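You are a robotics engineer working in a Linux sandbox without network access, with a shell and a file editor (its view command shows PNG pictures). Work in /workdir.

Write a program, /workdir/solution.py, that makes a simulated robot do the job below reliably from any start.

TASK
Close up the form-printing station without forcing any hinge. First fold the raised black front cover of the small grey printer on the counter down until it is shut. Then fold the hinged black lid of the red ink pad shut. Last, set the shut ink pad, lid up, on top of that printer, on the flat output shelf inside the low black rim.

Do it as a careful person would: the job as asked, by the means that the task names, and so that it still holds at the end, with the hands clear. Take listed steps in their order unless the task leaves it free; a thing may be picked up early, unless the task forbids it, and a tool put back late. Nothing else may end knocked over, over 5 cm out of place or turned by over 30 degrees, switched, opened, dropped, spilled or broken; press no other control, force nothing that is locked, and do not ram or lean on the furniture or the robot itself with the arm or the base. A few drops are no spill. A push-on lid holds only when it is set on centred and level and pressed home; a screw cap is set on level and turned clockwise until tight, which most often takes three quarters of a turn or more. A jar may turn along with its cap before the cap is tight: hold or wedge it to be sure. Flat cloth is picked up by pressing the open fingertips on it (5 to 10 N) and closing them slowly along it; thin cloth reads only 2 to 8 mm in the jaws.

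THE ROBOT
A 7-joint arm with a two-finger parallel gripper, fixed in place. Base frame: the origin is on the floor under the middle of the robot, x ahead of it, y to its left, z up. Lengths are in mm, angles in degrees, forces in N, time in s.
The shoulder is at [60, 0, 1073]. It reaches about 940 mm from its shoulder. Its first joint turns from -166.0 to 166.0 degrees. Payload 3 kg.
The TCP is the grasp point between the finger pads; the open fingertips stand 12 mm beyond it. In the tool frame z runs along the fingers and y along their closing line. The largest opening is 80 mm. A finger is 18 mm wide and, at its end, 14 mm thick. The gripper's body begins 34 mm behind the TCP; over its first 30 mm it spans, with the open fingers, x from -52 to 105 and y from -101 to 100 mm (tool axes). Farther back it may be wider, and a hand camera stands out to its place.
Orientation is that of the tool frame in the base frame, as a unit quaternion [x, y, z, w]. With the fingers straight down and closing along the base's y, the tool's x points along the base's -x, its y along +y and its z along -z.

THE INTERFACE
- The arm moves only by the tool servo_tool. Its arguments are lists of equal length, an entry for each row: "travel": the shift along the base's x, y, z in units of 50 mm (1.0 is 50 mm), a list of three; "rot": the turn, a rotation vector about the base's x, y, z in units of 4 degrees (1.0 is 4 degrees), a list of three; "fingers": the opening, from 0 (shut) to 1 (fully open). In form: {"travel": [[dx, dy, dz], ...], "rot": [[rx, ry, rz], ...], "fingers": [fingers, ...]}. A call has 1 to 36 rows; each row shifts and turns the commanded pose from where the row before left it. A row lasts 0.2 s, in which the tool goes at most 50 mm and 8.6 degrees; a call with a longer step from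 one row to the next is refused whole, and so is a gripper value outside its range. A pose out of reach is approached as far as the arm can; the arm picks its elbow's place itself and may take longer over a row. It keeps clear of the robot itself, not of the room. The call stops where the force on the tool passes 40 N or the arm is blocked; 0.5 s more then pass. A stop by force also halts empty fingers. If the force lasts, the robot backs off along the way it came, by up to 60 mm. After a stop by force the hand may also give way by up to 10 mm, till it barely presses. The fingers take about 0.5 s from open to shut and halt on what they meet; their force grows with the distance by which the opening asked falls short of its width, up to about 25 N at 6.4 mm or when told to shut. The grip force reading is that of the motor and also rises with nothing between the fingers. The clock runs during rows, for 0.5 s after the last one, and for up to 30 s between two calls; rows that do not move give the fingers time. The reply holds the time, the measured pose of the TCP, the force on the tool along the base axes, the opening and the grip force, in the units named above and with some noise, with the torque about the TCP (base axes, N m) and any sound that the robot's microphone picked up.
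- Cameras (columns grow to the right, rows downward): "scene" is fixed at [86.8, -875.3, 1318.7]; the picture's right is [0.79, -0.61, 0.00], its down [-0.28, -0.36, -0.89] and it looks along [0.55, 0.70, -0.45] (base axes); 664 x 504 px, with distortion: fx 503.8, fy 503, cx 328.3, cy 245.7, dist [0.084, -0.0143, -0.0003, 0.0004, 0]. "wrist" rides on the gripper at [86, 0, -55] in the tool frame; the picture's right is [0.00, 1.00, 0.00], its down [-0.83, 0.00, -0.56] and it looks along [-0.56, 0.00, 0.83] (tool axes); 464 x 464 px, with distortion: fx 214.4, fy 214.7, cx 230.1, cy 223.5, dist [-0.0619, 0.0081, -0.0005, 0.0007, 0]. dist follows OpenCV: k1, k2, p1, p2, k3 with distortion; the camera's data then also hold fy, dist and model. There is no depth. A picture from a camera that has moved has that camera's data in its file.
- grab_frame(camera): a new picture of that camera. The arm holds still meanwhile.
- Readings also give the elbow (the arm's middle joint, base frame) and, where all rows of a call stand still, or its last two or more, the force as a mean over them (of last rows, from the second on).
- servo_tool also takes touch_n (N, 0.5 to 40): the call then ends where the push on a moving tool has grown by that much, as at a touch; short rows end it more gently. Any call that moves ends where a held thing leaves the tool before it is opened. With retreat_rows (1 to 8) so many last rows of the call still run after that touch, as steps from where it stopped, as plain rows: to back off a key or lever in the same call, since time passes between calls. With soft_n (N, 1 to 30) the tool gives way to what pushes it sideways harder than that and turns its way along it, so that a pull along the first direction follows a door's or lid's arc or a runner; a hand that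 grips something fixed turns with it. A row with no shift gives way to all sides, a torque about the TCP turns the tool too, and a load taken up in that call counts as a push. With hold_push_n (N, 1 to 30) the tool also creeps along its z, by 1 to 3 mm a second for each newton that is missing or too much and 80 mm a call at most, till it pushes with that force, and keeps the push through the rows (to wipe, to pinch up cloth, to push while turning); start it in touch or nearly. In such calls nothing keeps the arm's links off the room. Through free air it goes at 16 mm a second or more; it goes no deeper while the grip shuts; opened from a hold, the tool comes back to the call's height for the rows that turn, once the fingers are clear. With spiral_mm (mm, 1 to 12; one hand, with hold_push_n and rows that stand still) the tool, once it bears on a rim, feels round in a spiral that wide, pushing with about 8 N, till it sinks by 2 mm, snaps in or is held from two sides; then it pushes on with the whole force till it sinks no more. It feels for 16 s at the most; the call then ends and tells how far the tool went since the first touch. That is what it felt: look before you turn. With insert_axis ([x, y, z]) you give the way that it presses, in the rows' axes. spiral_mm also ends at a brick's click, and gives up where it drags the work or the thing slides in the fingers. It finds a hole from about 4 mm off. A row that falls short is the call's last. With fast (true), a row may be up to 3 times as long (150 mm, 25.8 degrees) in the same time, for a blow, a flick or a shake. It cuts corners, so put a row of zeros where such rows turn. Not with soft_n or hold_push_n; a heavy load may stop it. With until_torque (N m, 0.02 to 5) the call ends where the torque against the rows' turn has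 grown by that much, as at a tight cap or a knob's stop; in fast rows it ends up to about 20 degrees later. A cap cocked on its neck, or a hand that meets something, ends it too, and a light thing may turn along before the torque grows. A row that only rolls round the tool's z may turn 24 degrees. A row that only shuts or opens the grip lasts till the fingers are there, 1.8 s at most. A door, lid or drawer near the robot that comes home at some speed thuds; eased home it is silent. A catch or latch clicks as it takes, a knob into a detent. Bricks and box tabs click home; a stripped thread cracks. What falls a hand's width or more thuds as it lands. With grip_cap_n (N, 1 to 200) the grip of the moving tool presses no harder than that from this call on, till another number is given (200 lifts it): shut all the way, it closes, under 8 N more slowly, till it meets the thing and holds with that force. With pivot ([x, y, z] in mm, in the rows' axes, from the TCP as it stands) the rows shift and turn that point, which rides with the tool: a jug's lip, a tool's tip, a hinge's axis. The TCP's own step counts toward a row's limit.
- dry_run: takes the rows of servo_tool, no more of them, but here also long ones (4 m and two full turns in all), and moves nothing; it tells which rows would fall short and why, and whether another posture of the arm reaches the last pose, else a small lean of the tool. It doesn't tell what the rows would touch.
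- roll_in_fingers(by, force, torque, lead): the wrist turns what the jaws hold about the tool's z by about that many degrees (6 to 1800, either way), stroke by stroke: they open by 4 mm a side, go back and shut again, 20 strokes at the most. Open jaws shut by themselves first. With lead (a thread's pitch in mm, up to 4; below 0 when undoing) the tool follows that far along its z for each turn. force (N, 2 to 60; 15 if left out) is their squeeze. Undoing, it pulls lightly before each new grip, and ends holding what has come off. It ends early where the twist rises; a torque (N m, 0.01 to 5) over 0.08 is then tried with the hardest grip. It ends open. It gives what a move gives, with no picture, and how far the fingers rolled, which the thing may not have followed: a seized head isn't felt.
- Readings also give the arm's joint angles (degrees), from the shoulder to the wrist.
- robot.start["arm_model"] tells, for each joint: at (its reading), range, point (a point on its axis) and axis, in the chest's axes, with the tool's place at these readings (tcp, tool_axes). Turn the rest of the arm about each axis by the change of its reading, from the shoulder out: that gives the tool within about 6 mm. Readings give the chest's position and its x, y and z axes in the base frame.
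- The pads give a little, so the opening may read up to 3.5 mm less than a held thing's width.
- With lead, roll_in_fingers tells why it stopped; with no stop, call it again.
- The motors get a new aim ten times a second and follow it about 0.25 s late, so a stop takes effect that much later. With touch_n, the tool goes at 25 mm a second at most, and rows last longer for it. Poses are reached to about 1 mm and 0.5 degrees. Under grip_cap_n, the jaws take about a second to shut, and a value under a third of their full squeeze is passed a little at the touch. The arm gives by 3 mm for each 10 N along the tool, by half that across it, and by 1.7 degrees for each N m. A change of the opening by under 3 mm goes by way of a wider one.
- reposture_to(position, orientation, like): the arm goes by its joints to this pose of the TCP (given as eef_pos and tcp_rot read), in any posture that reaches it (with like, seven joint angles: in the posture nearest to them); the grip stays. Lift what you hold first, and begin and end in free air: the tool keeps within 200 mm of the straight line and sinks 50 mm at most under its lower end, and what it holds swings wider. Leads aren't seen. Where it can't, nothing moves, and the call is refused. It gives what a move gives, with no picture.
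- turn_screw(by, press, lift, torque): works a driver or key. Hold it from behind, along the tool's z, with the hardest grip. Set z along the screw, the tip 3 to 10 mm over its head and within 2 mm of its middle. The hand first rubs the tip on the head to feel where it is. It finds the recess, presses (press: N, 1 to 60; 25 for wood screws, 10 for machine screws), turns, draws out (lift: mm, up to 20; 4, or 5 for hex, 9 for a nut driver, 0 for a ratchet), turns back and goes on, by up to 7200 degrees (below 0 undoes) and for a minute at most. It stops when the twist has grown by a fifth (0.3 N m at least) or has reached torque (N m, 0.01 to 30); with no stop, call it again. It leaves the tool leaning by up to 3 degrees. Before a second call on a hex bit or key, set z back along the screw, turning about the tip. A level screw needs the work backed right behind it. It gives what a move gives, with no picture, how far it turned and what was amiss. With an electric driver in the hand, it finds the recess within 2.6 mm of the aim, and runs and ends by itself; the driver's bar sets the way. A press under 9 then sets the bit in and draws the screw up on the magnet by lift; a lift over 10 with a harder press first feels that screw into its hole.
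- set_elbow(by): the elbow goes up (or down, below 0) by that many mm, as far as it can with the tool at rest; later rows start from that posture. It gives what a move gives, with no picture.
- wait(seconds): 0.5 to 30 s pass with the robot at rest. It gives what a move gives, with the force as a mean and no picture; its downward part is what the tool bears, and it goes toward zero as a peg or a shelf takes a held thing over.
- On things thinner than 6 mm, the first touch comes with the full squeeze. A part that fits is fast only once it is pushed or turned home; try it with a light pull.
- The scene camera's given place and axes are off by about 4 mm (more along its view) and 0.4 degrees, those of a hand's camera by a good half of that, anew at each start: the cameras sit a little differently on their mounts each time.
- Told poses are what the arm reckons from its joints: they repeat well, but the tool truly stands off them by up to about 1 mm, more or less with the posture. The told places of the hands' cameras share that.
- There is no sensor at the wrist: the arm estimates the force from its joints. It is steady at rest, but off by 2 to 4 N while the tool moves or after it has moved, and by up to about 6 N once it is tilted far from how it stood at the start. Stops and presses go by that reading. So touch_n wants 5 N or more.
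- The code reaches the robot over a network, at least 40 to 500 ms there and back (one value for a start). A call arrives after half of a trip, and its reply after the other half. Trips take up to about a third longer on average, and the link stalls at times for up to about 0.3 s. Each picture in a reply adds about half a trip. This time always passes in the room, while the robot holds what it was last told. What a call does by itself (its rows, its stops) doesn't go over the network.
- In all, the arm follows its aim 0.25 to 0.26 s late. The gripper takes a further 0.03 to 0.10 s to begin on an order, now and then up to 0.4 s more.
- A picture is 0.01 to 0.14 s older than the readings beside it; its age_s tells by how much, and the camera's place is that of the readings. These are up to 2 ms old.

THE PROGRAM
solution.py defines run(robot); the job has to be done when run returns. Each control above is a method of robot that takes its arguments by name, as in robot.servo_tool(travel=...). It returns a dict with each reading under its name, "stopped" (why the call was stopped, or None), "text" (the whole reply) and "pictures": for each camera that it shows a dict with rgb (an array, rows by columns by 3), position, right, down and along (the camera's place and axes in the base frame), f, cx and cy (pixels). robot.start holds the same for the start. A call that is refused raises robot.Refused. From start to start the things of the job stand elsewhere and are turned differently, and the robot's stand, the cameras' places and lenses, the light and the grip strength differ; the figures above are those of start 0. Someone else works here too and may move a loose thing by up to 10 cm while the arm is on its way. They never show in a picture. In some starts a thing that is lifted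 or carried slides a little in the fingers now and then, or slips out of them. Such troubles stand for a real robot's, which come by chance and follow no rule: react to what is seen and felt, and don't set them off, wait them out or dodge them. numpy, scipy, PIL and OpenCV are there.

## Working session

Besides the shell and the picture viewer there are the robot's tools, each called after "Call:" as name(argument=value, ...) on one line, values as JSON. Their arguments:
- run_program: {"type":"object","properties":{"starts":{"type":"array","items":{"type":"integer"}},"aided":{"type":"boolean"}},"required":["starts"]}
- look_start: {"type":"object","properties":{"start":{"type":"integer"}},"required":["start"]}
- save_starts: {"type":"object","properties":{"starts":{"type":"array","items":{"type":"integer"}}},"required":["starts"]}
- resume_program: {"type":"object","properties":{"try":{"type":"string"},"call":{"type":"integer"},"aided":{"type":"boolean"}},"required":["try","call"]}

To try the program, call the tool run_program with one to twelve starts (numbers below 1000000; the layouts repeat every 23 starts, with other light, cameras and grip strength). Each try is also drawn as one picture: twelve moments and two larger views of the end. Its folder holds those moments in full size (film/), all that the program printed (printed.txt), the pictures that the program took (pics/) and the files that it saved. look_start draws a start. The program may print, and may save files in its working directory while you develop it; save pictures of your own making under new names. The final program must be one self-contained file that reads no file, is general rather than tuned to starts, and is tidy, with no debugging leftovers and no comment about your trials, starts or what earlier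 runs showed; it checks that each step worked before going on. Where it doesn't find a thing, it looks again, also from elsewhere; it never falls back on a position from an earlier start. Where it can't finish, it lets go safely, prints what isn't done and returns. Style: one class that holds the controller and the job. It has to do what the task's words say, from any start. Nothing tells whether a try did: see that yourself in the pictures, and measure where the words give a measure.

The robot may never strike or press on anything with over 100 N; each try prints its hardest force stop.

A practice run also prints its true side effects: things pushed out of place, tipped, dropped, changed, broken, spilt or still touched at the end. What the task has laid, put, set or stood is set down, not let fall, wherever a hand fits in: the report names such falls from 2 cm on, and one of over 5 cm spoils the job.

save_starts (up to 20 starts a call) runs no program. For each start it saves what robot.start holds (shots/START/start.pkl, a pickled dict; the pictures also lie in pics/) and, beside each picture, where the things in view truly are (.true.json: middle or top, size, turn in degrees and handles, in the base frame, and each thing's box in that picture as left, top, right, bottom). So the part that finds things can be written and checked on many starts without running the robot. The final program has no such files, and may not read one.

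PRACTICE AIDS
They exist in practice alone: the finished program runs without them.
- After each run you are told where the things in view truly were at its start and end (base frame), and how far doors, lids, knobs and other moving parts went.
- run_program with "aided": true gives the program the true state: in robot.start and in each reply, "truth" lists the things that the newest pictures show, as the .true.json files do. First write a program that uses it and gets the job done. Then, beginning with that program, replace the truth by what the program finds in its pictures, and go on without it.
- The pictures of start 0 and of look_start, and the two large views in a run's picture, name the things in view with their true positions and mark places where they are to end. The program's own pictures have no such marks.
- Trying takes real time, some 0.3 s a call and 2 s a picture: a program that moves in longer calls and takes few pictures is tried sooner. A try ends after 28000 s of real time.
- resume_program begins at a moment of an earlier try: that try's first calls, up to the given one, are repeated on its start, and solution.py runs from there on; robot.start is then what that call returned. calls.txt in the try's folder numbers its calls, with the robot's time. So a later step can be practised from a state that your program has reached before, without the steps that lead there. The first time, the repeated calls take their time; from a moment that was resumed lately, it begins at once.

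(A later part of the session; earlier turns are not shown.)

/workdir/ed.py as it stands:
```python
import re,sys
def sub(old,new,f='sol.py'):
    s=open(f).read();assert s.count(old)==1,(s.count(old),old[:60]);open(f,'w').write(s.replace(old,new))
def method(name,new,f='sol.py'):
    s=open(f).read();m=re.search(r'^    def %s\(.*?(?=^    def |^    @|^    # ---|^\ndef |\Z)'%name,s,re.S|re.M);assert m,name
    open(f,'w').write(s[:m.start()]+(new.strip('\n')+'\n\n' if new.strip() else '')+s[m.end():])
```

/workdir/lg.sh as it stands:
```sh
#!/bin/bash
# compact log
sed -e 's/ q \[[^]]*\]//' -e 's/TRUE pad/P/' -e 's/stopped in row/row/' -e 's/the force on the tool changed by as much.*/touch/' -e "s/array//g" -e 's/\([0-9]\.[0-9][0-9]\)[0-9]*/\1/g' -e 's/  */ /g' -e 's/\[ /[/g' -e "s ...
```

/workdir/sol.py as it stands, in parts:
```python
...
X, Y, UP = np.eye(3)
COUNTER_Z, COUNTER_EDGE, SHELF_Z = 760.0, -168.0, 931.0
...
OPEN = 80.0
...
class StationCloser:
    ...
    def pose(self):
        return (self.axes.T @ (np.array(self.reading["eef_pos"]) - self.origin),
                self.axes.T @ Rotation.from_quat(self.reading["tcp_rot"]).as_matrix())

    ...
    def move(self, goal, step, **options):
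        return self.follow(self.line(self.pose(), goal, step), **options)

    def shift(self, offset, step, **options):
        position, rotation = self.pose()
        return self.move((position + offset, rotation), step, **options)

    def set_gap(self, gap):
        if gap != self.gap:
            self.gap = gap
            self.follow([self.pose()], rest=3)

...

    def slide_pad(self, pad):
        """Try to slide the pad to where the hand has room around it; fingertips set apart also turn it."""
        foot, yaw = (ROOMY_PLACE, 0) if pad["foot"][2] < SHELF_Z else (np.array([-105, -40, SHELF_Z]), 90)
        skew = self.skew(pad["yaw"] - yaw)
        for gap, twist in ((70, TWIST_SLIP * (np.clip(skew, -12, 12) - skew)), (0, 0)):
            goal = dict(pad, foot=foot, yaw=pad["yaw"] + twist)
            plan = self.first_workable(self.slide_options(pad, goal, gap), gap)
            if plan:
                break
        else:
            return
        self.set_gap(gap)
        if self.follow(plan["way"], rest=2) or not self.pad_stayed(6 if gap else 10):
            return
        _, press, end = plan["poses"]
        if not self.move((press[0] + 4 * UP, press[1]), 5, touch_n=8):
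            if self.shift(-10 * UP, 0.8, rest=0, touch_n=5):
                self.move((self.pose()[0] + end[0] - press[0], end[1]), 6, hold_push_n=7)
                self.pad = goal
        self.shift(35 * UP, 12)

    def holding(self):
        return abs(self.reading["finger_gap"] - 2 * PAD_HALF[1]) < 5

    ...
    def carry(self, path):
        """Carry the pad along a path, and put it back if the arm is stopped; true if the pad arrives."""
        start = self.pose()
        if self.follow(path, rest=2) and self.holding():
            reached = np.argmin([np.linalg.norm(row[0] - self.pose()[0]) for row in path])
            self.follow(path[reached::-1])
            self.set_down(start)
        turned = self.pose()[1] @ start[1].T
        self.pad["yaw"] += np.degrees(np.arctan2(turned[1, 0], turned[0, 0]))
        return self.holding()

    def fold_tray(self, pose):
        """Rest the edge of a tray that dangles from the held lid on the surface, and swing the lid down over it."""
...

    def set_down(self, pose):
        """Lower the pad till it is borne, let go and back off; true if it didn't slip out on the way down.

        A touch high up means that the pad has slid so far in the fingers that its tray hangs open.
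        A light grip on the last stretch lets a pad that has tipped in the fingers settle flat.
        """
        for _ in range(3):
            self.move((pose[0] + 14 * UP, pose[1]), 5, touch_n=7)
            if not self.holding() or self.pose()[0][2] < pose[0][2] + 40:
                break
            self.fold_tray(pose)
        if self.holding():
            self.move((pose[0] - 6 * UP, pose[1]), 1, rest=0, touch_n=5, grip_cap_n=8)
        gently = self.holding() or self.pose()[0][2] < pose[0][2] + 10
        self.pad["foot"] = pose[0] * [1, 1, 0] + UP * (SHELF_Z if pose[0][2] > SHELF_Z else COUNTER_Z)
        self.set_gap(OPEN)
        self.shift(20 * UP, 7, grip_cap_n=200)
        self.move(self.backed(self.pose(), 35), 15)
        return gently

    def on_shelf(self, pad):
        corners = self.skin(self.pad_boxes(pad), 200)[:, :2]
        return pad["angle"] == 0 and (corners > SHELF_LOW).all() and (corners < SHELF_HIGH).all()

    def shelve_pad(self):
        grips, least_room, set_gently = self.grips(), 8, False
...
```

```bash
cd /workdir && cp sol.py solution.py; ./lg.sh 026_start107 175 | grep -v -E '^(eef_pos|tcp_rot|contact_force|moment|finger_|joint ang|elbow)' | sed -E 's/ cov [-0-9.]+//; s/ tilt 0//' | tail -n +12
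```

```text
 t30.7 n34 {touch_n: 9} at [53.1 -110.3 878.1] F [-1.6 0.3 0.1] gap 0.0 P [230.3 -58.2 766. ] yaw 164 lid 105.1 
 t35.9 n31 {touch_n: 5} at [48.2 -109.2 876.3] F [0.7 0.3 1. ] gap 0.0 P [230.3 -58.2 766. ] yaw 164 lid 105.1 HEARD thud STOP row 22: touch
 t37.6 n4 at [80.1 -109.2 909.3] F [-1.1 1.1 0.4] gap 0.0 P [230.3 -58.2 766. ] yaw 164 lid 105.1 
fold True shut pose [48.6 -110. 875.6]
 t42.8 n20 at [278.5 -160.8 916.2] F [-1.4 0.8 -0.1] gap 0.0 P [230.3 -58.2 766. ] yaw 164 lid 105.1 
spot_pad {foot: ([229.8, -58.8, 760. ]), yaw: 164.26, angle: 104.5, share: 0.94} P [230.3 -58.2 766. ] yaw 164 lid 105.1
plan {room: 14} 3.5 s
 t54.8 n17 at [235.4 -147. 863.6] F [-0.6 -0.7 0.4] gap 0.0 P [230.3 -58.2 766. ] yaw 164 lid 105.1 
stayed True {foot: ([230.5, -57. , 760. ]), yaw: 164.42, angle: 104.5, share: 0.67} P [230.3 -58.2 766. ] yaw 164 lid 105.1
 t57.4 n6 {touch_n: 8} at [236.3 -147.4 833.8] F [-0.2 0.9 1.1] gap 0.0 P [230.3 -58.2 766. ] yaw 164 lid 105.1 
stayed False {foot: ([234.9, -66.8, 760. ]), yaw: 166.40, angle: 104.5, share: 0.76} P [230.3 -58.2 766. ] yaw 164 lid 105.1
 t59.7 n4 at [235.7 -148.1 864.7] F [-0.8 -0.6 0.5] gap 0.0 P [230.3 -58.2 766. ] yaw 164 lid 105.1 
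fold False shut pose [260.3 -53.8 792.7]
 t64.3 n17 at [278.9 -161.3 915.5] F [-0.6 0.9 0.7] gap 0.0 P [230.3 -58.2 766. ] yaw 164 lid 105.1 
spot_pad {foot: ([230.1, -58.3, 760. ]), yaw: 164.18, angle: 104.5, share: 0.95} P [230.3 -58.2 766. ] yaw 164 lid 105.1
plan {room: 14} 3.2 s
 t75.5 n17 at [236.8 -146.5 864.8] F [-0.9 1. 0.8] gap 0.0 P [230.3 -58.2 766. ] yaw 164 lid 105.1 
stayed True {foot: ([230.7, -57. , 760. ]), yaw: 164.44, angle: 104.5, share: 0.58} P [230.3 -58.2 766. ] yaw 164 lid 105.1
 t78.3 n7 {touch_n: 8} at [236.1 -147.1 833.6] F [-0.5 -0.5 0.4] gap 0.0 P [230.3 -58.2 766. ] yaw 164 lid 105.1 
stayed True {foot: ([234.9, -66.8, 760. ]), yaw: 166.10, angle: 104.5, share: 0.76} P [230.3 -58.2 766. ] yaw 164 lid 105.1
 t85.9 n31 {touch_n: 9} at [261.2 -53.2 797.8] F [-0.3 -0.1 0.3] gap 0.0 P [233.1 -51.1 766. ] yaw 168 lid 7.1 
 t90.5 n31 {touch_n: 5} at [261.4 -53.2 792.5] F [-0.6 0.2 3. ] gap 0.0 P [233.1 -51.1 766. ] yaw 168 lid -0.0 HEARD thud STOP row 19: touch
 t92.4 n5 at [254.1 -60.8 840.3] F [-0.7 1.1 0.7] gap 0.0 P [233.1 -51.1 766. ] yaw 168 lid -0.0 
fold True shut pose [260.6 -53.4 792.7]
 t98.2 n23 at [278.5 -160.6 916. ] F [-0.6 0.9 1. ] gap 0.0 P [233.1 -51.1 766. ] yaw 168 lid -0.0 
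spot_pad {foot: ([232.9, -52.4, 760. ]), yaw: 167.72, angle: 0, share: 1.0} P [233.1 -51.1 766. ] yaw 168 lid -0.0
grasp None best room -39.4 0.0 s
plan None 0.0 s
plan {worth: 7.69} 0.0 s
 t103.3 n6 at [239.7 -68.1 818.6] F [-1.1 0.4 0.3] gap 0.0 P [233.1 -51.1 766. ] yaw 168 lid -0.0 
stayed True {foot: ([232.6, -51. , 760. ]), yaw: 167.72, angle: 0, share: 0.86} P [233.1 -51.1 766. ] yaw 168 lid -0.0
 t105.6 n5 {touch_n: 8} at [240.1 -67.4 798.7] F [0.2 1.1 0.8] gap 0.0 P [233.1 -51.1 766. ] yaw 168 lid -0.0 
 t108.7 n13 {touch_n: 5} at [239.8 -67.3 793.6] F [-0. 0.8 2.8] gap 0.0 P [233.1 -51.1 766. ] yaw 168 lid -0.0 STOP row 11: touch
 t111.8 n11 {hold_push_n: 7} at [238. -119.5 790.8] F [1.4 6.1 23.1] gap 0.0 P [231.8 -103.4 766. ] yaw 167 lid -0.0 
 t113.4 n3 at [237.4 -122.2 816.8] F [-1.4 0.3 -0.4] gap 0.0 P [230.4 -106.3 766. ] yaw 167 lid -0.0 
 t115.6 n5 at [254.6 -182.9 909.6] F [-0.9 0.8 0.2] gap 0.0 P [230.4 -106.3 766. ] yaw 167 lid -0.0 
spot_pad {foot: ([229.9, -106.4, 760. ]), yaw: 167.56, angle: 0, share: 1.0} P [230.4 -106.3 766. ] yaw 167 lid -0.0
grasp None best room 12.4 0.3 s
plan {worth: 4.84} 0.0 s
 t120.1 n1 at [254.4 -182.8 909.9] F [-0.9 1.7 0.3] gap 69.8 P [230.4 -106.3 766. ] yaw 167 lid -0.0 
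 t125.6 n22 at [228.8 -107.4 813.4] F [-1.6 -0. 1. ] gap 69.8 P [230.4 -106.3 766. ] yaw 167 lid -0.0 
stayed True {foot: ([229.7, -106.1, 760. ]), yaw: 169.01, angle: 0, share: 0.93} P [230.4 -106.3 766. ] yaw 167 lid -0.0
 t128.0 n5 {touch_n: 8} at [230.1 -106.1 792.2] F [-1.1 0.6 0.5] gap 69.8 P [230.4 -106.3 766. ] yaw 167 lid -0.0 
 t130.2 n13 {touch_n: 5} at [230.1 -106.3 788.3] F [-1.3 -1.2 1.8] gap 69.8 P [230.4 -106.3 766. ] yaw 167 lid -0.0 STOP row 7: touch
 t131.5 n2 {hold_push_n: 7} at [230.6 -114.1 788.1] F [-0.6 2.9 6.4] gap 69.6 P [231.1 -112.6 766. ] yaw 168 lid -0.0 
 t133.1 n3 at [230.4 -115.2 820. ] F [-1.3 -0.4 0.3] gap 69.8 P [231.1 -112.6 766. ] yaw 168 lid -0.0 
 t137.7 n17 at [278. -160.2 915.9] F [-0.3 1.6 0.4] gap 69.8 P [231.1 -112.6 766. ] yaw 168 lid -0.0 
spot_pad {foot: ([230.3, -113.7, 760. ]), yaw: 167.95, angle: 0, share: 1.0} P [231.1 -112.6 766. ] yaw 168 lid -0.0
grasp (([0. , 0. , 15.7]), ([0.6, 0. , -0.8]), ([0.8, 0. , 0.6]), ([-127. , 0. , 946.7]), ([0. , 0.8, 0.6]), 5.0) best room 17.8 2.4 s
 t144.1 n1 at [277.8 -160.1 916.3] F [-1.2 1.3 0.7] gap 79.7 P [231.1 -112.6 766. ] yaw 168 lid -0.0 
 t146.2 n5 at [256.1 -119. 812.8] F [-1.1 1.3 0. ] gap 79.7 P [231.1 -112.6 766. ] yaw 168 lid -0.0 
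stayed True {foot: ([230.8, -112.4, 760. ]), yaw: 168.06, angle: 0, share: 0.85} P [231.1 -112.6 766. ] yaw 168 lid -0.0
 t148.0 n2 at [244.7 -115.4 797.1] F [-0.5 0.4 -0.8] gap 79.7 P [231.1 -112.6 766. ] yaw 168 lid -0.0 
 t150.8 n9 {touch_n: 7} at [231.2 -113. 775.9] F [-1.3 0.5 0.7] gap 79.7 P [231.1 -112.6 766. ] yaw 168 lid -0.0 
 t152.6 n1 at [231. -113. 775.9] F [-0.6 0.2 -0.1] gap 71.8 P [230.4 -113.3 766. ] yaw 168 lid -0.0 
 t154.7 n94 at [230.2 -112. 815.4] F [-0.9 1.5 -0.3] gap 0.0 P [229.7 -114.1 766. ] yaw 167 lid 6.4 STOP row 7: the held thing left the tool; the commanded pos
 t157.1 n6 at [278.4 -161.8 916.2] F [-1. 0.4 0.9] gap 0.0 P [229.7 -114.1 766. ] yaw 167 lid 6.4 
spot_pad {foot: ([228.9, -114.7, 760. ]), yaw: 167.90, angle: 0, share: 0.86} P [229.7 -114.1 766. ] yaw 167 lid 6.4
grasp (([0. , 0. , 15.7]), ([0.6, 0. , -0.8]), ([0.8, 0. , 0.6]), ([-127. , 0. , 946.7]), ([0. , 0.8, 0.6]), 6.0) best room 18.9 2.7 s
 t163.9 n1 at [278.3 -161.6 916.2] F [-0.5 0.5 0.1] gap 79.7 P [229.7 -114.1 766. ] yaw 167 lid 6.4 
 t166.1 n5 at [254.5 -120.8 812.1] F [-0.9 1.3 0.1] gap 79.7 P [229.7 -114.1 766. ] yaw 167 lid 6.4 
stayed True {foot: ([229.4, -113.7, 760. ]), yaw: 167.45, angle: 0, share: 0.6} P [229.7 -114.1 766. ] yaw 167 lid 6.4
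 t167.9 n2 at [244.3 -116. 797.9] F [-0.6 1.5 -0.5] gap 79.7 P [229.7 -114.1 766. ] yaw 167 lid 6.4 
 t170.7 n9 {touch_n: 7} at [229.6 -114.5 776. ] F [-0.8 1.2 1.2] gap 79.5 P [229.7 -114.1 766. ] yaw 167 lid 6.4 
 t172.4 n1 at [229.8 -114.5 775.9] F [-1.4 0.8 3.2] gap 71.8 P [229.7 -114.1 766. ] yaw 167 lid 2.1 
 t193.9 n94 at [-127. -0.4 1033.5] F [-0.9 1.1 -1. ] gap 71.8 P [-126.9 -0.3 1023. ] yaw 90 tilt 1 lid 2.2 
 t197.9 n15 {touch_n: 7} at [-127.2 -0.5 959.7] F [-1.4 0.7 0.1] gap 71.8 P [-126.9 -0.3 949. ] yaw 90 tilt 1 lid 2.2 
 t202.4 n20 {touch_n: 5, grip_cap_n: 8} at [-126.7 -0.7 946.6] F [-1. 1.6 0.2] gap 71.8 P [-126.9 -0.3 937. ] yaw 90 lid 0.9 STOP row 19: touch
 t204.0 n1 at [-126.7 -0.8 946.6] F [-1.3 1. 0.3] gap 80.0 P [-126.9 -0.3 937. ] yaw 90 lid 0.9 
 t205.5 n3 {grip_cap_n: 200} at [-126.4 -0.5 966.7] F [-0.4 0.3 0.6] gap 80.0 P [-126.9 -0.3 937. ] yaw 90 lid 0.9 
 t207.1 n3 at [-126.6 -20.8 995.7] F [-0.4 1.4 -0.1] gap 80.0 P [-126.9 -0.3 937. ] yaw 90 lid 0.9 
 t210.5 n7 at [-94.7 -174.2 1040.3] F [0.1 0.8 -0.5] gap 80.0 P [-126.9 -0.3 937. ] yaw 90 lid 0.9 
spot_pad {foot: ([-126.8, 0.6, 931. ]), yaw: 90.20, angle: 0, share: 1.0} P [-126.9 -0.3 937. ] yaw 90 lid 0.9
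```

```bash
cd /workdir && for f in runs/0{15,16,17,18,19,20,21,23,26}_*/log.txt; do grep -B1 hold_push $f | sed -E 's/ err \[[^]]*\]//; s/ q \[[^]]*\]//; s/ tilt.*//; s/  +/ /g; s/\[ /[/g' | grep -v '^--' | awk -v f=$(basename $(dirname $f)) 'NR%2==1{a=$0} NR%2==0{sub(/.* at /,"",a); sub(/ gap.*TRUE pad/," P",a); b=$0; sub(/\{.*\} at /,"",b); sub(/TRUE pad/,"P",b); print f, a, "=>", b}'; done | cut -c1-230; ./lg.sh 026_start108 175 | grep -E 'left the tool|dangling|stayed False|grip_cap_n: 8' | cut -c1-190
```

```text
015_start10 [223.8 -92.2 792.1] F [-1.3 -1.3 2.3] P [223.7 -87. 766. ] yaw 107 =>  t79.2 n5 [230.6 -115.9 790.5] F [-2.9 1.8 11.9] gap 0.0 P [230.6 -110. 766. ] yaw 107
015_start10 [229.9 -109.9 787.1] F [-1.4 -0.2 1.1] P [230.6 -110. 766. ] yaw 107 =>  t100.0 n20 [229.1 -114.9 787. ] F [-1.5 0.2 7.3] gap 39.8 P [240.6 -112.1 766. ] yaw 126
015_start10 [238.8 -111.8 787. ] F [-1.1 -0.6 0.4] P [240.6 -112.1 766. ] yaw 126 =>  t115.7 n14 [230.4 -113.7 787.1] F [0.2 0.2 6.7] gap 39.8 P [241.6 -111.1 766. ] yaw 137
015_start6 [249.1 -122.9 788.1] F [0.2 -2.2 1. ] P [250. -122.4 766. ] yaw -94 =>  t99.9 n24 [230.5 -115.3 788. ] F [4. -0.4 7.5] gap 39.6 P [234. -119.3 766. ] yaw -120
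018_start2 [197.9 -91.1 792.9] F [0.8 1.7 3.2] P [197.3 -86.9 766. ] yaw -68 =>  t99.3 n8 [229. -115.3 790.9] F [-2.3 2.2 12.2] gap 0.0 P [227.4 -109.8 766. ] yaw -68
018_start2 [228.3 -109.8 787.9] F [-0.4 0.4 0. ] P [228.4 -110.8 766. ] yaw -67 =>  t127.6 n20 [229.3 -114.7 787.8] F [-1.1 2.8 6.4] gap 70.0 P [231.4 -114.8 766. ] yaw -26
018_start27 [201. -108.3 790.7] F [0.7 1.1 2.5] P [199.7 -105.8 766. ] yaw -66 =>  t87.9 n6 [228.9 -115.9 789.4] F [-1.9 2.1 8.2] gap 0.0 P [226.6 -112.9 766. ] yaw -66
018_start27 [228.2 -112.9 788.1] F [-1.1 2. 1. ] P [227.3 -113.6 766. ] yaw -66 =>  t112.2 n19 [229.7 -113.9 787.9] F [-0.8 0.4 6. ] gap 69.8 P [228.7 -113.6 766. ] yaw -21
018_start6 [249.1 -123. 788.4] F [-0.3 -0.8 0.7] P [250.9 -122.8 766. ] yaw -94 =>  t86.4 n26 [228.7 -114.6 787.8] F [0.7 -1.6 6.7] gap 69.6 P [228. -110.8 766. ] yaw -152
019_start22 [204.2 -53.3 792. ] F [1.4 -0.4 0.7] P [211.8 -50.1 766. ] yaw 177 =>  t125.9 n12 [221.9 -114.9 790.2] F [1.2 3.3 15.2] gap 0.0 P [229.9 -111.1 766. ] yaw 178
021_start28 [279.5 -93.7 793.1] F [-0.1 0.1 1.6] P [278.5 -88.4 770. ] yaw -90 =>  t114.7 n10 [229.4 -116.9 792.9] F [3.2 2.4 10.3] gap 0.0 P [229.7 -111.8 770. ] yaw -90
021_start28 [229.6 -110.6 787.7] F [-0.2 -0.4 0.6] P [229.7 -111.8 770. ] yaw -90 =>  t139.8 n34 [228.9 -115. 787.6] F [-0.3 -0.6 7.3] gap 69.9 P [227.6 -119.6 770. ] yaw -173
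021_start40 [171. -100.6 790. ] F [-2.1 -0.7 1.9] P [170.6 -96.5 766. ] yaw -89 =>  t147.3 n11 [229.4 -118.4 789. ] F [-3.2 -0.1 7.5] gap 0.0 P [228.6 -114.6 766. ] yaw -89
021_start40 [229.6 -113.3 787.7] F [-1.7 -0.6 0.8] P [228.6 -114.6 766. ] yaw -89 =>  t171.3 n34 [229. -112.5 787.8] F [-2.2 -0.8 4.3] gap 70.2 P [230.6 -108.6 766. ] yaw -7
021_start44 [186.2 -124.8 788. ] F [0.1 -1.2 1.3] P [184.7 -123.5 766. ] yaw -151 =>  t161.0 n8 [228.7 -113.9 787.8] F [-2.5 -0.9 7.2] gap 0.0 P [226.7 -113.4 766. ] yaw -151
021_start45 [237.1 -86.6 791.8] F [-0.8 -1.1 2.9] P [229.5 -97.9 766. ] yaw 91 =>  t135.2 n3 [236.8 -102.1 790.5] F [-1.1 0.8 8.3] gap 0.0 P [228.4 -112.9 766. ] yaw 91
021_start45 [228. -113.7 789.2] F [0.3 -0.4 2.6] P [228.4 -112.9 766. ] yaw 91 =>  t160.9 n33 [231.5 -113.1 789.1] F [0.4 0.8 6.6] gap 69.9 P [229.4 -110.9 766. ] yaw 170
021_start45 [-127.7 -27.7 960.7] F [-0.3 -2.4 0.9] P [-126.9 -29.8 937. ] yaw -97 =>  t215.2 n5 [-106.4 -38.8 959.9] F [-3. -1.3 7.9] gap 69.9 P [-107. -39.9 937. ] yaw -97
021_start47 [226.3 -99.3 787.9] F [-2.2 -1.6 -0.6] P [227.2 -99. 766. ] yaw 91 =>  t112.4 n3 [229. -112.1 787.8] F [-2.7 0.9 9.8] gap 0.0 P [230.2 -111. 766. ] yaw 91
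021_start47 [229.3 -110.3 788. ] F [-2.7 -1.7 -0.2] P [230.2 -111. 766. ] yaw 91 =>  t134.4 n34 [229.7 -113.2 787.8] F [0.5 -1.9 6. ] gap 69.3 P [230.2 -111. 766. ] yaw 176
023_start0 [214.7 -84. 788.2] F [-0.4 -0.8 2.4] P [217.5 -79.4 766. ] yaw -46 =>  t55.5 n7 [225.9 -115.4 786.1] F [0.2 2.3 11.2] gap 0.0 P [228.8 -109.1 766. ] yaw -46
023_start12 [223. -104.8 790.2] F [-0.3 1.3 4.7] P [221.1 -92.9 766. ] yaw 1 =>  t58.0 n5 [230.6 -122.3 788.1] F [-4.2 5. 13.3] gap 0.0 P [228.2 -108.8 766. ] yaw 1
026_start107 [239.8 -67.3 793.6] F [-0. 0.8 2.8] P [233.1 -51.1 766. ] yaw 168 =>  t111.8 n11 [238. -119.5 790.8] F [1.4 6.1 23.1] gap 0.0 P [231.8 -103.4 766. ] yaw 167
026_start107 [230.1 -106.3 788.3] F [-1.3 -1.2 1.8] P [230.4 -106.3 766. ] yaw 167 =>  t131.5 n2 [230.6 -114.1 788.1] F [-0.6 2.9 6.4] gap 69.6 P [231.1 -112.6 766. ] yaw 168
026_start108 [215.7 -86.7 792.9] F [-0.5 -1.5 0. ] P [218.4 -81.3 766. ] yaw -166 =>  t111.5 n6 [225.1 -114.8 790.6] F [-0.7 3.3 10.5] gap 0.0 P [227.4 -109. 766. ] yaw -165
026_start108 [152.8 -79.9 790.3] F [0.4 0.4 1.5] P [155.5 -77.5 766. ] yaw -88 =>  t170.1 n14 [225.3 -115.3 789.1] F [-1.5 0.6 6.9] gap 0.0 P [227.4 -113.2 766. ] yaw -88
026_start108 [228.5 -112.5 787.7] F [0.7 -0.7 0.8] P [227.4 -113.2 766. ] yaw -88 =>  t194.9 n33 [230.1 -114.5 787.6] F [-0.2 -1.8 6.5] gap 70.0 P [229.5 -109.7 766. ] yaw -1
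stayed False {foot: ([225.8, -94.1, 760. ]), yaw: 181.96, angle: 105.0, share: 0.66} P [221.2 -89.8 766. ] yaw -172 tilt 0 lid 105.1 cov -0.0
 t139.3 n47 at [229.2 -99.5 1002.7] F [0.9 -0.8 1.4] gap 0.0 P [234.6 -99.1 766. ] yaw -89 tilt 0 lid -0.0 cov -0.0 HEARD thud STOP row 25: the held thing left the tool; the c
stayed False {foot: ([244.8, -86.3, 760. ]), yaw: 268.60, angle: 0, share: 0.14} P [155.5 -77.5 766. ] yaw -88 tilt 0 lid -0.0 cov -0.0
 t242.9 n21 {touch_n: 5, grip_cap_n: 8} at [-128. -24.5 946.1] F [-1.6 -1.4 0.6] gap 72.1 P [-127.8 -24.3 937. ] yaw 90 tilt 0 lid -0.0 cov -0.0 STOP row 20: touchgrep: runs/016_*/log.txt: No such file or directory
grep: runs/017_*/log.txt: No such file or directory
```

```bash
cd /workdir && cat > e41.py <<'E'
from ed import *
sub("""        _, press, end = plan["poses"]
        if not self.move((press[0] + 4 * UP, press[1]), 5, touch_n=8):
            if self.shift(-10 * UP, 0.8, rest=0, touch_n=5):
                self.move((self.pose()[0] + end[0] - press[0], end[1]), 6, hold_push_n=7)
                self.pad = goal
        self.shift(35 * UP, 12)
""","""        _, press, end = plan["poses"]
        if self.press(press):
            self.move((self.pose()[0] + end[0] - press[0], end[1]), 6, hold_push_n=7, insert_axis=[0, 0, -1])
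            self.pad = goal
        self.shift(35 * UP, 12)
""")
sub('''    def slide_pad(self, pad):
''','''    def press(self, pose):
        """Lower the fingertips until they bear lightly on the pad; true if they do so near this pose."""
        early = self.move((pose[0] + 4 * UP, pose[1]), 5, touch_n=8)
        return not early and bool(self.shift(-10 * UP, 0.8, rest=0, touch_n=5))

    def slide_pad(self, pad):
''')
method('set_down','''
    def set_down(self, pose):
        """Lower the pad till it is borne, let go and press its lid home; true if it didn't slip out on the way down.

        A touch high up means that the pad has slid so far in the fingers that its tray hangs open.
        A light grip on the last stretch lets a pad that has tipped in the fingers settle flat.
        """
        position, rotation = pose
        for _ in range(3):
            self.move((position + 14 * UP, rotation), 5, touch_n=7)
            if not self.holding() or self.pose()[0][2] < position[2] + 40:
                break
            self.fold_tray(pose)
        if self.holding():
            self.move((position - 6 * UP, rotation), 1, rest=0, touch_n=5, grip_cap_n=8)
        gently = self.holding() or self.pose()[0][2] < position[2] + 10
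        self.pad["foot"] = position * [1, 1, 0] + UP * (SHELF_Z if position[2] > SHELF_Z else COUNTER_Z)
        self.set_gap(OPEN)
        self.shift(50 * UP, 8, grip_cap_n=200)
        if gently:
            self.set_gap(0)
            self.press((self.pose()[0] * [1, 1, 0] + (position[2] + 15) * UP, rotation))
            self.shift(35 * UP, 12)
        return gently
''')
E
python3 e41.py && awk 'length>120{print FILENAME": "FNR": "length}' sol.py; cat sol.py dbg.py > solution.py
```

```text
(no output)
```

Call:
run_program(starts=[107,22,6], aided=true)

```text
start 107: the program ran to its end; ended at 216 s after 74 calls; force stops 0; side effects: none; picture: runs/027_start107/film.png
truly, at the start (base frame, mm): printer cover middle [341.0, 722.0, 937.0], turned to 80.0 degrees (shut 0.0, open 135.0); ink pad lid middle [378.0, 531.0, 802.0], turned to 105.1 degrees (shut 0.0, open 178.0); ink pad middle [423.0, 556.0, 766.0], turned 119.0 degrees; printer output shelf top [205.0, 856.0, 931.0], turned -45.0 degrees; fish skin crisp middle [453.0, 351.0, 784.0], turned -99.0 degrees; fish skin crisp middle [456.0, 428.0, 798.0], turned -108.0 degrees
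truly, at the end (base frame, mm): printer cover middle [320.0, 743.0, 871.0], turned to -0.0 degrees (shut 0.0, open 135.0); ink pad lid middle [212.0, 850.0, 945.0], turned to -0.0 degrees (shut 0.0, open 178.0); ink pad middle [212.0, 850.0, 937.0], turned 45.0 degrees; printer output shelf top [205.0, 856.0, 931.0], turned -45.0 degrees; form printer middle [284.0, 795.0, 857.0], turned -45.0 degrees; paper guide middle [305.0, 648.0, 813.0], slid to 0.0 (shut 0.0, open 34.0); printer power switch middle [248.0, 581.0, 789.0], turned to -12.0 degrees (shut -12.0, open 12.0); print key middle [318.0, 997.0, 932.0], slid to -0.0 (shut 0.0, open 2.0); copy key middle [-290.0, 728.0, 986.0], slid to -0.0 (shut 0.0, open 2.0); form printer plug middle [303.0, 1102.0, 1060.0], turned -45.0 degrees
truly, parts that move: printer cover turns from 0 (shut) to 135 (open) degrees: 80 at the start, -0 to 80 on the way, -0 at the end; ink pad lid turns from 0 (shut) to 178 (open) degrees: 105.1 at the start, -0 to 105.1 on the way, -0 at the end; paper guide slides from 0 (shut) to 34 (open) mm: 0 at the start, 0 to 0 on the way, 0 at the end; printer power switch turns from -12 (shut) to 12 (open) degrees: -12 at the start, -12 to -12 on the way, -12 at the end; print key slides from 0 (shut) to 2 (open) mm: -0 at the start, -0 to -0 on the way, -0 at the end; copy key slides from 0 (shut) to 2 (open) mm: -0 at the start, -0 to -0 on the way, -0 at the end
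Done: the cover and the ink pad are shut, and the pad lies on the output shelf.

start 22: the program ran to its end; ended at 118 s after 42 calls; force stops 0; side effects: none; picture: runs/027_start22/film.png
truly, at the start (base frame, mm): printer cover middle [752.0, 170.0, 937.0], turned to 80.0 degrees (shut 0.0, open 135.0); ink pad lid middle [578.0, 27.0, 802.0], turned to 105.1 degrees (shut 0.0, open 178.0); ink pad middle [627.0, 10.0, 766.0], turned 70.0 degrees; printer output shelf top [750.0, 360.0, 931.0], turned -90.0 degrees; paper guide middle [674.0, 142.0, 813.0], slid to 0.0 (shut 0.0, open 34.0); form printer middle [763.0, 261.0, 857.0], turned -90.0 degrees
truly, at the end (base frame, mm): printer cover middle [752.0, 198.0, 871.0], turned to -0.0 degrees (shut 0.0, open 135.0); ink pad lid middle [751.0, 353.0, 945.0], turned to -0.0 degrees (shut 0.0, open 178.0); ink pad middle [751.0, 353.0, 937.0], turned 0.0 degrees; printer output shelf top [750.0, 360.0, 931.0], turned -90.0 degrees; form printer middle [763.0, 261.0, 857.0], turned -90.0 degrees; print key middle [930.0, 380.0, 932.0], slid to -0.0 (shut 0.0, open 2.0); form printer plug middle [994.0, 465.0, 1060.0], turned -90.0 degrees; paper guide middle [674.0, 143.0, 813.0], slid to 0.0 (shut 0.0, open 34.0); printer power switch middle [586.0, 135.0, 789.0], turned to -12.0 degrees (shut -12.0, open 12.0); form printer cord middle [969.0, 462.0, 859.0]; wad of forms middle [869.0, -63.0, 1014.0], turned -90.0 degrees; top sheet of the pile middle [877.0, -64.0, 1030.0], its own corners [[765.0, 71.0, 1005.0], [757.0, -190.0, 1056.0], [988.0, -198.0, 1058.0], [997.0, 66.0, 1027.0]], 100% lying open; wad of forms middle [886.0, -63.0, 999.0], turned -90.0 degrees
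truly, parts that move: printer cover turns from 0 (shut) to 135 (open) degrees: 80 at the start, -0 to 80 on the way, -0 at the end; ink pad lid turns from 0 (shut) to 178 (open) degrees: 105.1 at the start, -0 to 105.1 on the way, -0 at the end; paper guide slides from 0 (shut) to 34 (open) mm: 0 at the start, 0 to 0 on the way, 0 at the end; print key slides from 0 (shut) to 2 (open) mm: -0 at the start, -0 to -0 on the way, -0 at the end; printer power switch turns from -12 (shut) to 12 (open) degrees: -12 at the start, -12 to -12 on the way, -12 at the end
Done: the cover and the ink pad are shut, and the pad lies on the output shelf.

start 6: the program ran to its end; ended at 166 s after 58 calls; force stops 0; side effects: none; picture: runs/027_start6/film.png
truly, at the start (base frame, mm): printer cover middle [752.0, 270.0, 937.0], turned to 80.0 degrees (shut 0.0, open 135.0); ink pad lid middle [625.0, 19.0, 802.0], turned to 105.1 degrees (shut 0.0, open 178.0); ink pad middle [628.0, 71.0, 766.0], turned 177.0 degrees; printer output shelf top [750.0, 460.0, 931.0], turned -90.0 degrees; printer power switch middle [586.0, 235.0, 789.0], turned to -12.0 degrees (shut -12.0, open 12.0); paper guide middle [674.0, 242.0, 813.0], slid to 0.0 (shut 0.0, open 34.0); top sheet of the pile middle [877.0, 36.0, 1030.0], its own corners [[765.0, 171.0, 1005.0], [757.0, -90.0, 1056.0], [988.0, -98.0, 1058.0], [997.0, 166.0, 1027.0]], 100% lying open; wad of forms middle [869.0, 37.0, 1014.0], turned -90.0 degrees; fish skin crisp middle [625.0, -20.0, 798.0], turned -153.0 degrees; fish skin crisp middle [656.0, -4.0, 797.0], turned -155.0 degrees; fish skin crisp middle [643.0, -19.0, 790.0], turned -162.0 degrees; fish skin crisp middle [656.0, -35.0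, 802.0], turned -172.0 degrees; wad of forms middle [886.0, 37.0, 999.0], turned -90.0 degrees; fish skin crisp middle [605.0, -31.0, 781.0], turned -141.0 degrees; fish skin crisp middle [628.0, -41.0, 789.0], turned -172.0 degrees; wad of forms middle [882.0, 39.0, 986.0], turned -90.0 degrees
truly, at the end (base frame, mm): printer cover middle [752.0, 298.0, 871.0], turned to -0.0 degrees (shut 0.0, open 135.0); ink pad lid middle [750.0, 453.0, 945.0], turned to -0.0 degrees (shut 0.0, open 178.0); ink pad middle [750.0, 453.0, 937.0], turned -180.0 degrees; printer output shelf top [750.0, 460.0, 931.0], turned -90.0 degrees; form printer middle [763.0, 361.0, 857.0], turned -90.0 degrees; paper guide middle [674.0, 243.0, 813.0], slid to 0.0 (shut 0.0, open 34.0); printer power switch middle [586.0, 235.0, 789.0], turned to -12.0 degrees (shut -12.0, open 12.0); print key middle [930.0, 480.0, 932.0], slid to -0.0 (shut 0.0, open 2.0); copy key middle [310.0, 720.0, 986.0], slid to -0.0 (shut 0.0, open 2.0); form printer plug middle [994.0, 565.0, 1060.0], turned -90.0 degrees
truly, parts that move: printer cover turns from 0 (shut) to 135 (open) degrees: 80 at the start, -0 to 80 on the way, -0 at the end; ink pad lid turns from 0 (shut) to 178 (open) degrees: 105.1 at the start, -0 to 105.1 on the way, -0 at the end; printer power switch turns from -12 (shut) to 12 (open) degrees: -12 at the start, -12 to -12 on the way, -12 at the end; paper guide slides from 0 (shut) to 34 (open) mm: 0 at the start, 0 to 0 on the way, 0 at the end; print key slides from 0 (shut) to 2 (open) mm: -0 at the start, -0 to -0 on the way, -0 at the end; copy key slides from 0 (shut) to 2 (open) mm: -0 at the start, -0 to -0 on the way, -0 at the end
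Done: the cover and the ink pad are shut, and the pad lies on the output shelf.
The pad left the fingers on the way and looks alike either way up: check that its lid is on top.
```

```bash
cd /workdir && cp sol_v4.py solution.py; for s in 107 22 6; do echo == $s; ./lg.sh 027_start$s 200 | sed -E 's/ cov [-0-9.]+//; s/ tilt 0//' | grep -B1 -E 'hold_push|left the tool|dangling' | grep -v '^--' | cut -c1-170;  ./lg.sh 027_start$s 200 | grep -v -E '^(eef_pos|tcp_rot|contact_force|moment|finger_|joint ang|elbow)'| sed -E 's/ cov [-0-9.]+//; s/ tilt 0//' | tail -n 10 | cut -c1-170; done
```

```text
== 107
 t121.2 n13 {touch_n: 5} at [230.3 -44.8 790.3] F [-0.6 0.5 1.3] gap 0.0 P [233.4 -50.8 766. ] yaw 168 lid -0.0 STOP row 10: touch
 t124.4 n11 {hold_push_n: 7, insert_axis: [0, 0, -1]} at [228.8 -106.4 789.8] F [0.3 2.1 6.4] gap 0.0 P [231.5 -112.3 766. ] yaw 167 lid -0.0 
 t145.1 n13 {touch_n: 5} at [231.7 -112.6 788.3] F [-1.4 -0.1 2.5] gap 69.8 P [232.2 -111.6 766. ] yaw 167 lid -0.0 STOP row 9: touch
 t146.2 n1 {hold_push_n: 7, insert_axis: [0, 0, -1]} at [230.7 -114.4 787.9] F [-0.3 1.3 6.8] gap 69.6 P [231.5 -113.7 766. ] yaw 168 lid -0.0 
 t192.9 n15 {touch_n: 7} at [-126.9 -0. 960.3] F [-0.1 0.5 -2. ] gap 71.8 P [-126.6 -0.1 945. ] yaw 90 tilt 1 lid 0.6 
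 t196.1 n20 {touch_n: 5, grip_cap_n: 8} at [-126.8 -0.3 951.7] F [-0.6 1.3 0.6] gap 71.8 P [-126.6 -0.1 937. ] yaw 90 lid -0.0 STOP row 12: touch
 t197.9 n1 at [-126.8 -0.3 951.7] F [-0.8 1.2 0.5] gap 80.0 P [-126.6 -0.1 937. ] yaw 90 lid -0.0 
 t200.2 n7 {grip_cap_n: 200} at [-126.9 -0.3 1001.4] F [-0.1 0.1 -0.8] gap 80.0 P [-126.6 -0.1 937. ] yaw 90 lid -0.0 
 t202.2 n1 at [-126.8 -0.2 1001.5] F [0.1 0.4 -1. ] gap 0.0 P [-126.6 -0.1 937. ] yaw 90 lid -0.0 
 t204.8 n8 {touch_n: 8} at [-126.4 -0.1 965.3] F [-0.8 1.1 1.1] gap 0.0 P [-126.6 -0.1 937. ] yaw 90 lid -0.0 
 t207.4 n13 {touch_n: 5} at [-126.6 -0.4 962.2] F [-0.8 0.4 1.4] gap 0.0 P [-126.6 -0.1 937. ] yaw 90 lid -0.0 STOP row 9: touch
 t208.9 n3 at [-126.6 -0.4 996.9] F [-0.6 0.1 0.2] gap 0.0 P [-126.6 -0.1 937. ] yaw 90 lid -0.0 
 t212.5 n8 at [-95.3 -173.9 1040.4] F [-0.5 0.8 -0.3] gap 0.0 P [-126.6 -0.1 937. ] yaw 90 lid -0.0 
spot_pad {foot: ([-127.1, 0.1, 931. ]), yaw: 89.86, angle: 0, share: 1.0} P [-126.6 -0.1 937. ] yaw 90 lid -0.0
== 22
 t96.4 n16 {touch_n: 7} at [-127.2 -0.4 958.2] F [1.3 -1.9 0.2] gap 71.8 P [-127.2 0.9 951. ] yaw 90 lid 0.1 
 t100.9 n21 {touch_n: 5, grip_cap_n: 8} at [-127.3 -0.5 944. ] F [1.3 -1.5 0.2] gap 72.0 P [-127.2 0.9 937. ] yaw 90 lid 0.1 STOP row 19: touch
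 t102.5 n1 at [-127.1 -0.4 943.8] F [2.5 -1.5 -1.8] gap 79.9 P [-127.2 0.9 937. ] yaw 90 lid 0.1 
 t104.8 n7 {grip_cap_n: 200} at [-127.2 -0.4 993.6] F [-0.5 -1.6 -0.1] gap 79.9 P [-127.2 0.9 937. ] yaw 90 lid 0.1 
 t106.6 n1 at [-127.2 -0.4 993.6] F [0. -2.1 -0.9] gap 0.0 P [-127.2 0.9 937. ] yaw 90 lid 0.1 
 t108.8 n7 {touch_n: 8} at [-127.5 -0.3 962.8] F [-1.2 -1.8 -1.5] gap 0.0 P [-127.2 0.9 937. ] yaw 90 lid 0.1 
 t111.6 n13 {touch_n: 5} at [-127.2 -0.4 958.5] F [1.3 -0.6 0.9] gap 0.0 P [-127.2 0.9 937. ] yaw 90 lid -0.0 STOP row 11: touch
 t113.1 n3 at [-126.9 -0.6 993.6] F [1.1 -1.4 -3.3] gap 0.0 P [-127.2 0.9 937. ] yaw 90 lid -0.0 
 t115.3 n6 at [-95.2 -63. 1108.4] F [0.1 -2. -0.8] gap 0.0 P [-127.2 0.9 937. ] yaw 90 lid -0.0 
spot_pad {foot: ([-127.4, 0.9, 931. ]), yaw: 89.82, angle: 0, share: 1.0} P [-127.2 0.9 937. ] yaw 90 lid -0.0
== 6
 t80.5 n13 {touch_n: 5} at [250.3 -124. 788.2] F [-0.4 -0.3 1.1] gap 69.6 P [250.9 -123.7 766. ] yaw -94 lid -0.0 STOP row 8: touch
 t87.9 n33 {hold_push_n: 7, insert_axis: [0, 0, -1]} at [230.4 -113.4 788.2] F [1.1 0.1 7.1] gap 69.6 P [231. -107.6 766. ] yaw -162 lid -0.0 
 t116.9 n1 at [231.1 -107.6 775.5] F [1.1 -1.1 0.3] gap 71.8 P [232. -107.6 766. ] yaw -162 lid -0.0 
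 t122.2 n43 at [228.5 -114.5 970.4] F [-0.1 -0.1 -1.1] gap 0.0 P [244.9 -117.6 766. ] yaw -110 lid -0.0 STOP row 23: the held thing left the tool; the commanded pose is n
 t147.9 n16 {touch_n: 7} at [-127.4 -0.6 961.4] F [-1.3 -0.5 1.3] gap 71.8 P [-126.7 -0.5 941. ] yaw -90 tilt 5 lid 4.7 
 t150.7 n21 {touch_n: 5, grip_cap_n: 8} at [-127.3 -0.9 954.5] F [-0.3 -1. 0.8] gap 71.8 P [-126.7 -0.5 937. ] yaw -90 lid -0.0 STOP row 10: touch
 t152.4 n1 at [-127.3 -0.9 954.5] F [-0.2 -0.5 1.1] gap 79.9 P [-126.7 -0.5 937. ] yaw -90 lid -0.0 
 t154.7 n7 {grip_cap_n: 200} at [-127.8 -0.6 1004.6] F [-0.5 -0.3 -1.9] gap 79.9 P [-126.7 -0.5 937. ] yaw -90 lid -0.0 
 t156.5 n1 at [-127.8 -0.7 1004.3] F [0.1 -1.1 -1.5] gap 0.0 P [-126.7 -0.5 937. ] yaw -90 lid -0.0 
 t159.0 n8 {touch_n: 8} at [-128. -0.5 965.9] F [-0.9 -0.2 2. ] gap 0.0 P [-126.7 -0.5 937. ] yaw -90 lid -0.0 
 t161.6 n13 {touch_n: 5} at [-127.8 -0.6 962.1] F [0.4 -1.3 1.3] gap 0.0 P [-126.7 -0.5 937. ] yaw -90 lid -0.0 STOP row 10: touch
 t163.1 n3 at [-127.5 -0.9 996.7] F [0.7 -0.8 0.7] gap 0.0 P [-126.7 -0.5 937. ] yaw -90 lid -0.0 
 t165.8 n8 at [-95.2 -174.9 1040.9] F [-1. 0.4 -0.3] gap 0.0 P [-126.7 -0.5 937. ] yaw -90 lid -0.0 
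spot_pad {foot: ([-126.9, -1.6, 931. ]), yaw: 90.12, angle: 0, share: 1.0} P [-126.7 -0.5 937. ] yaw -90 lid -0.0
```

```bash
cd /workdir && cp sol.py sol_v5.py && cp sol.py solution.py
```

```text
(no output)
```

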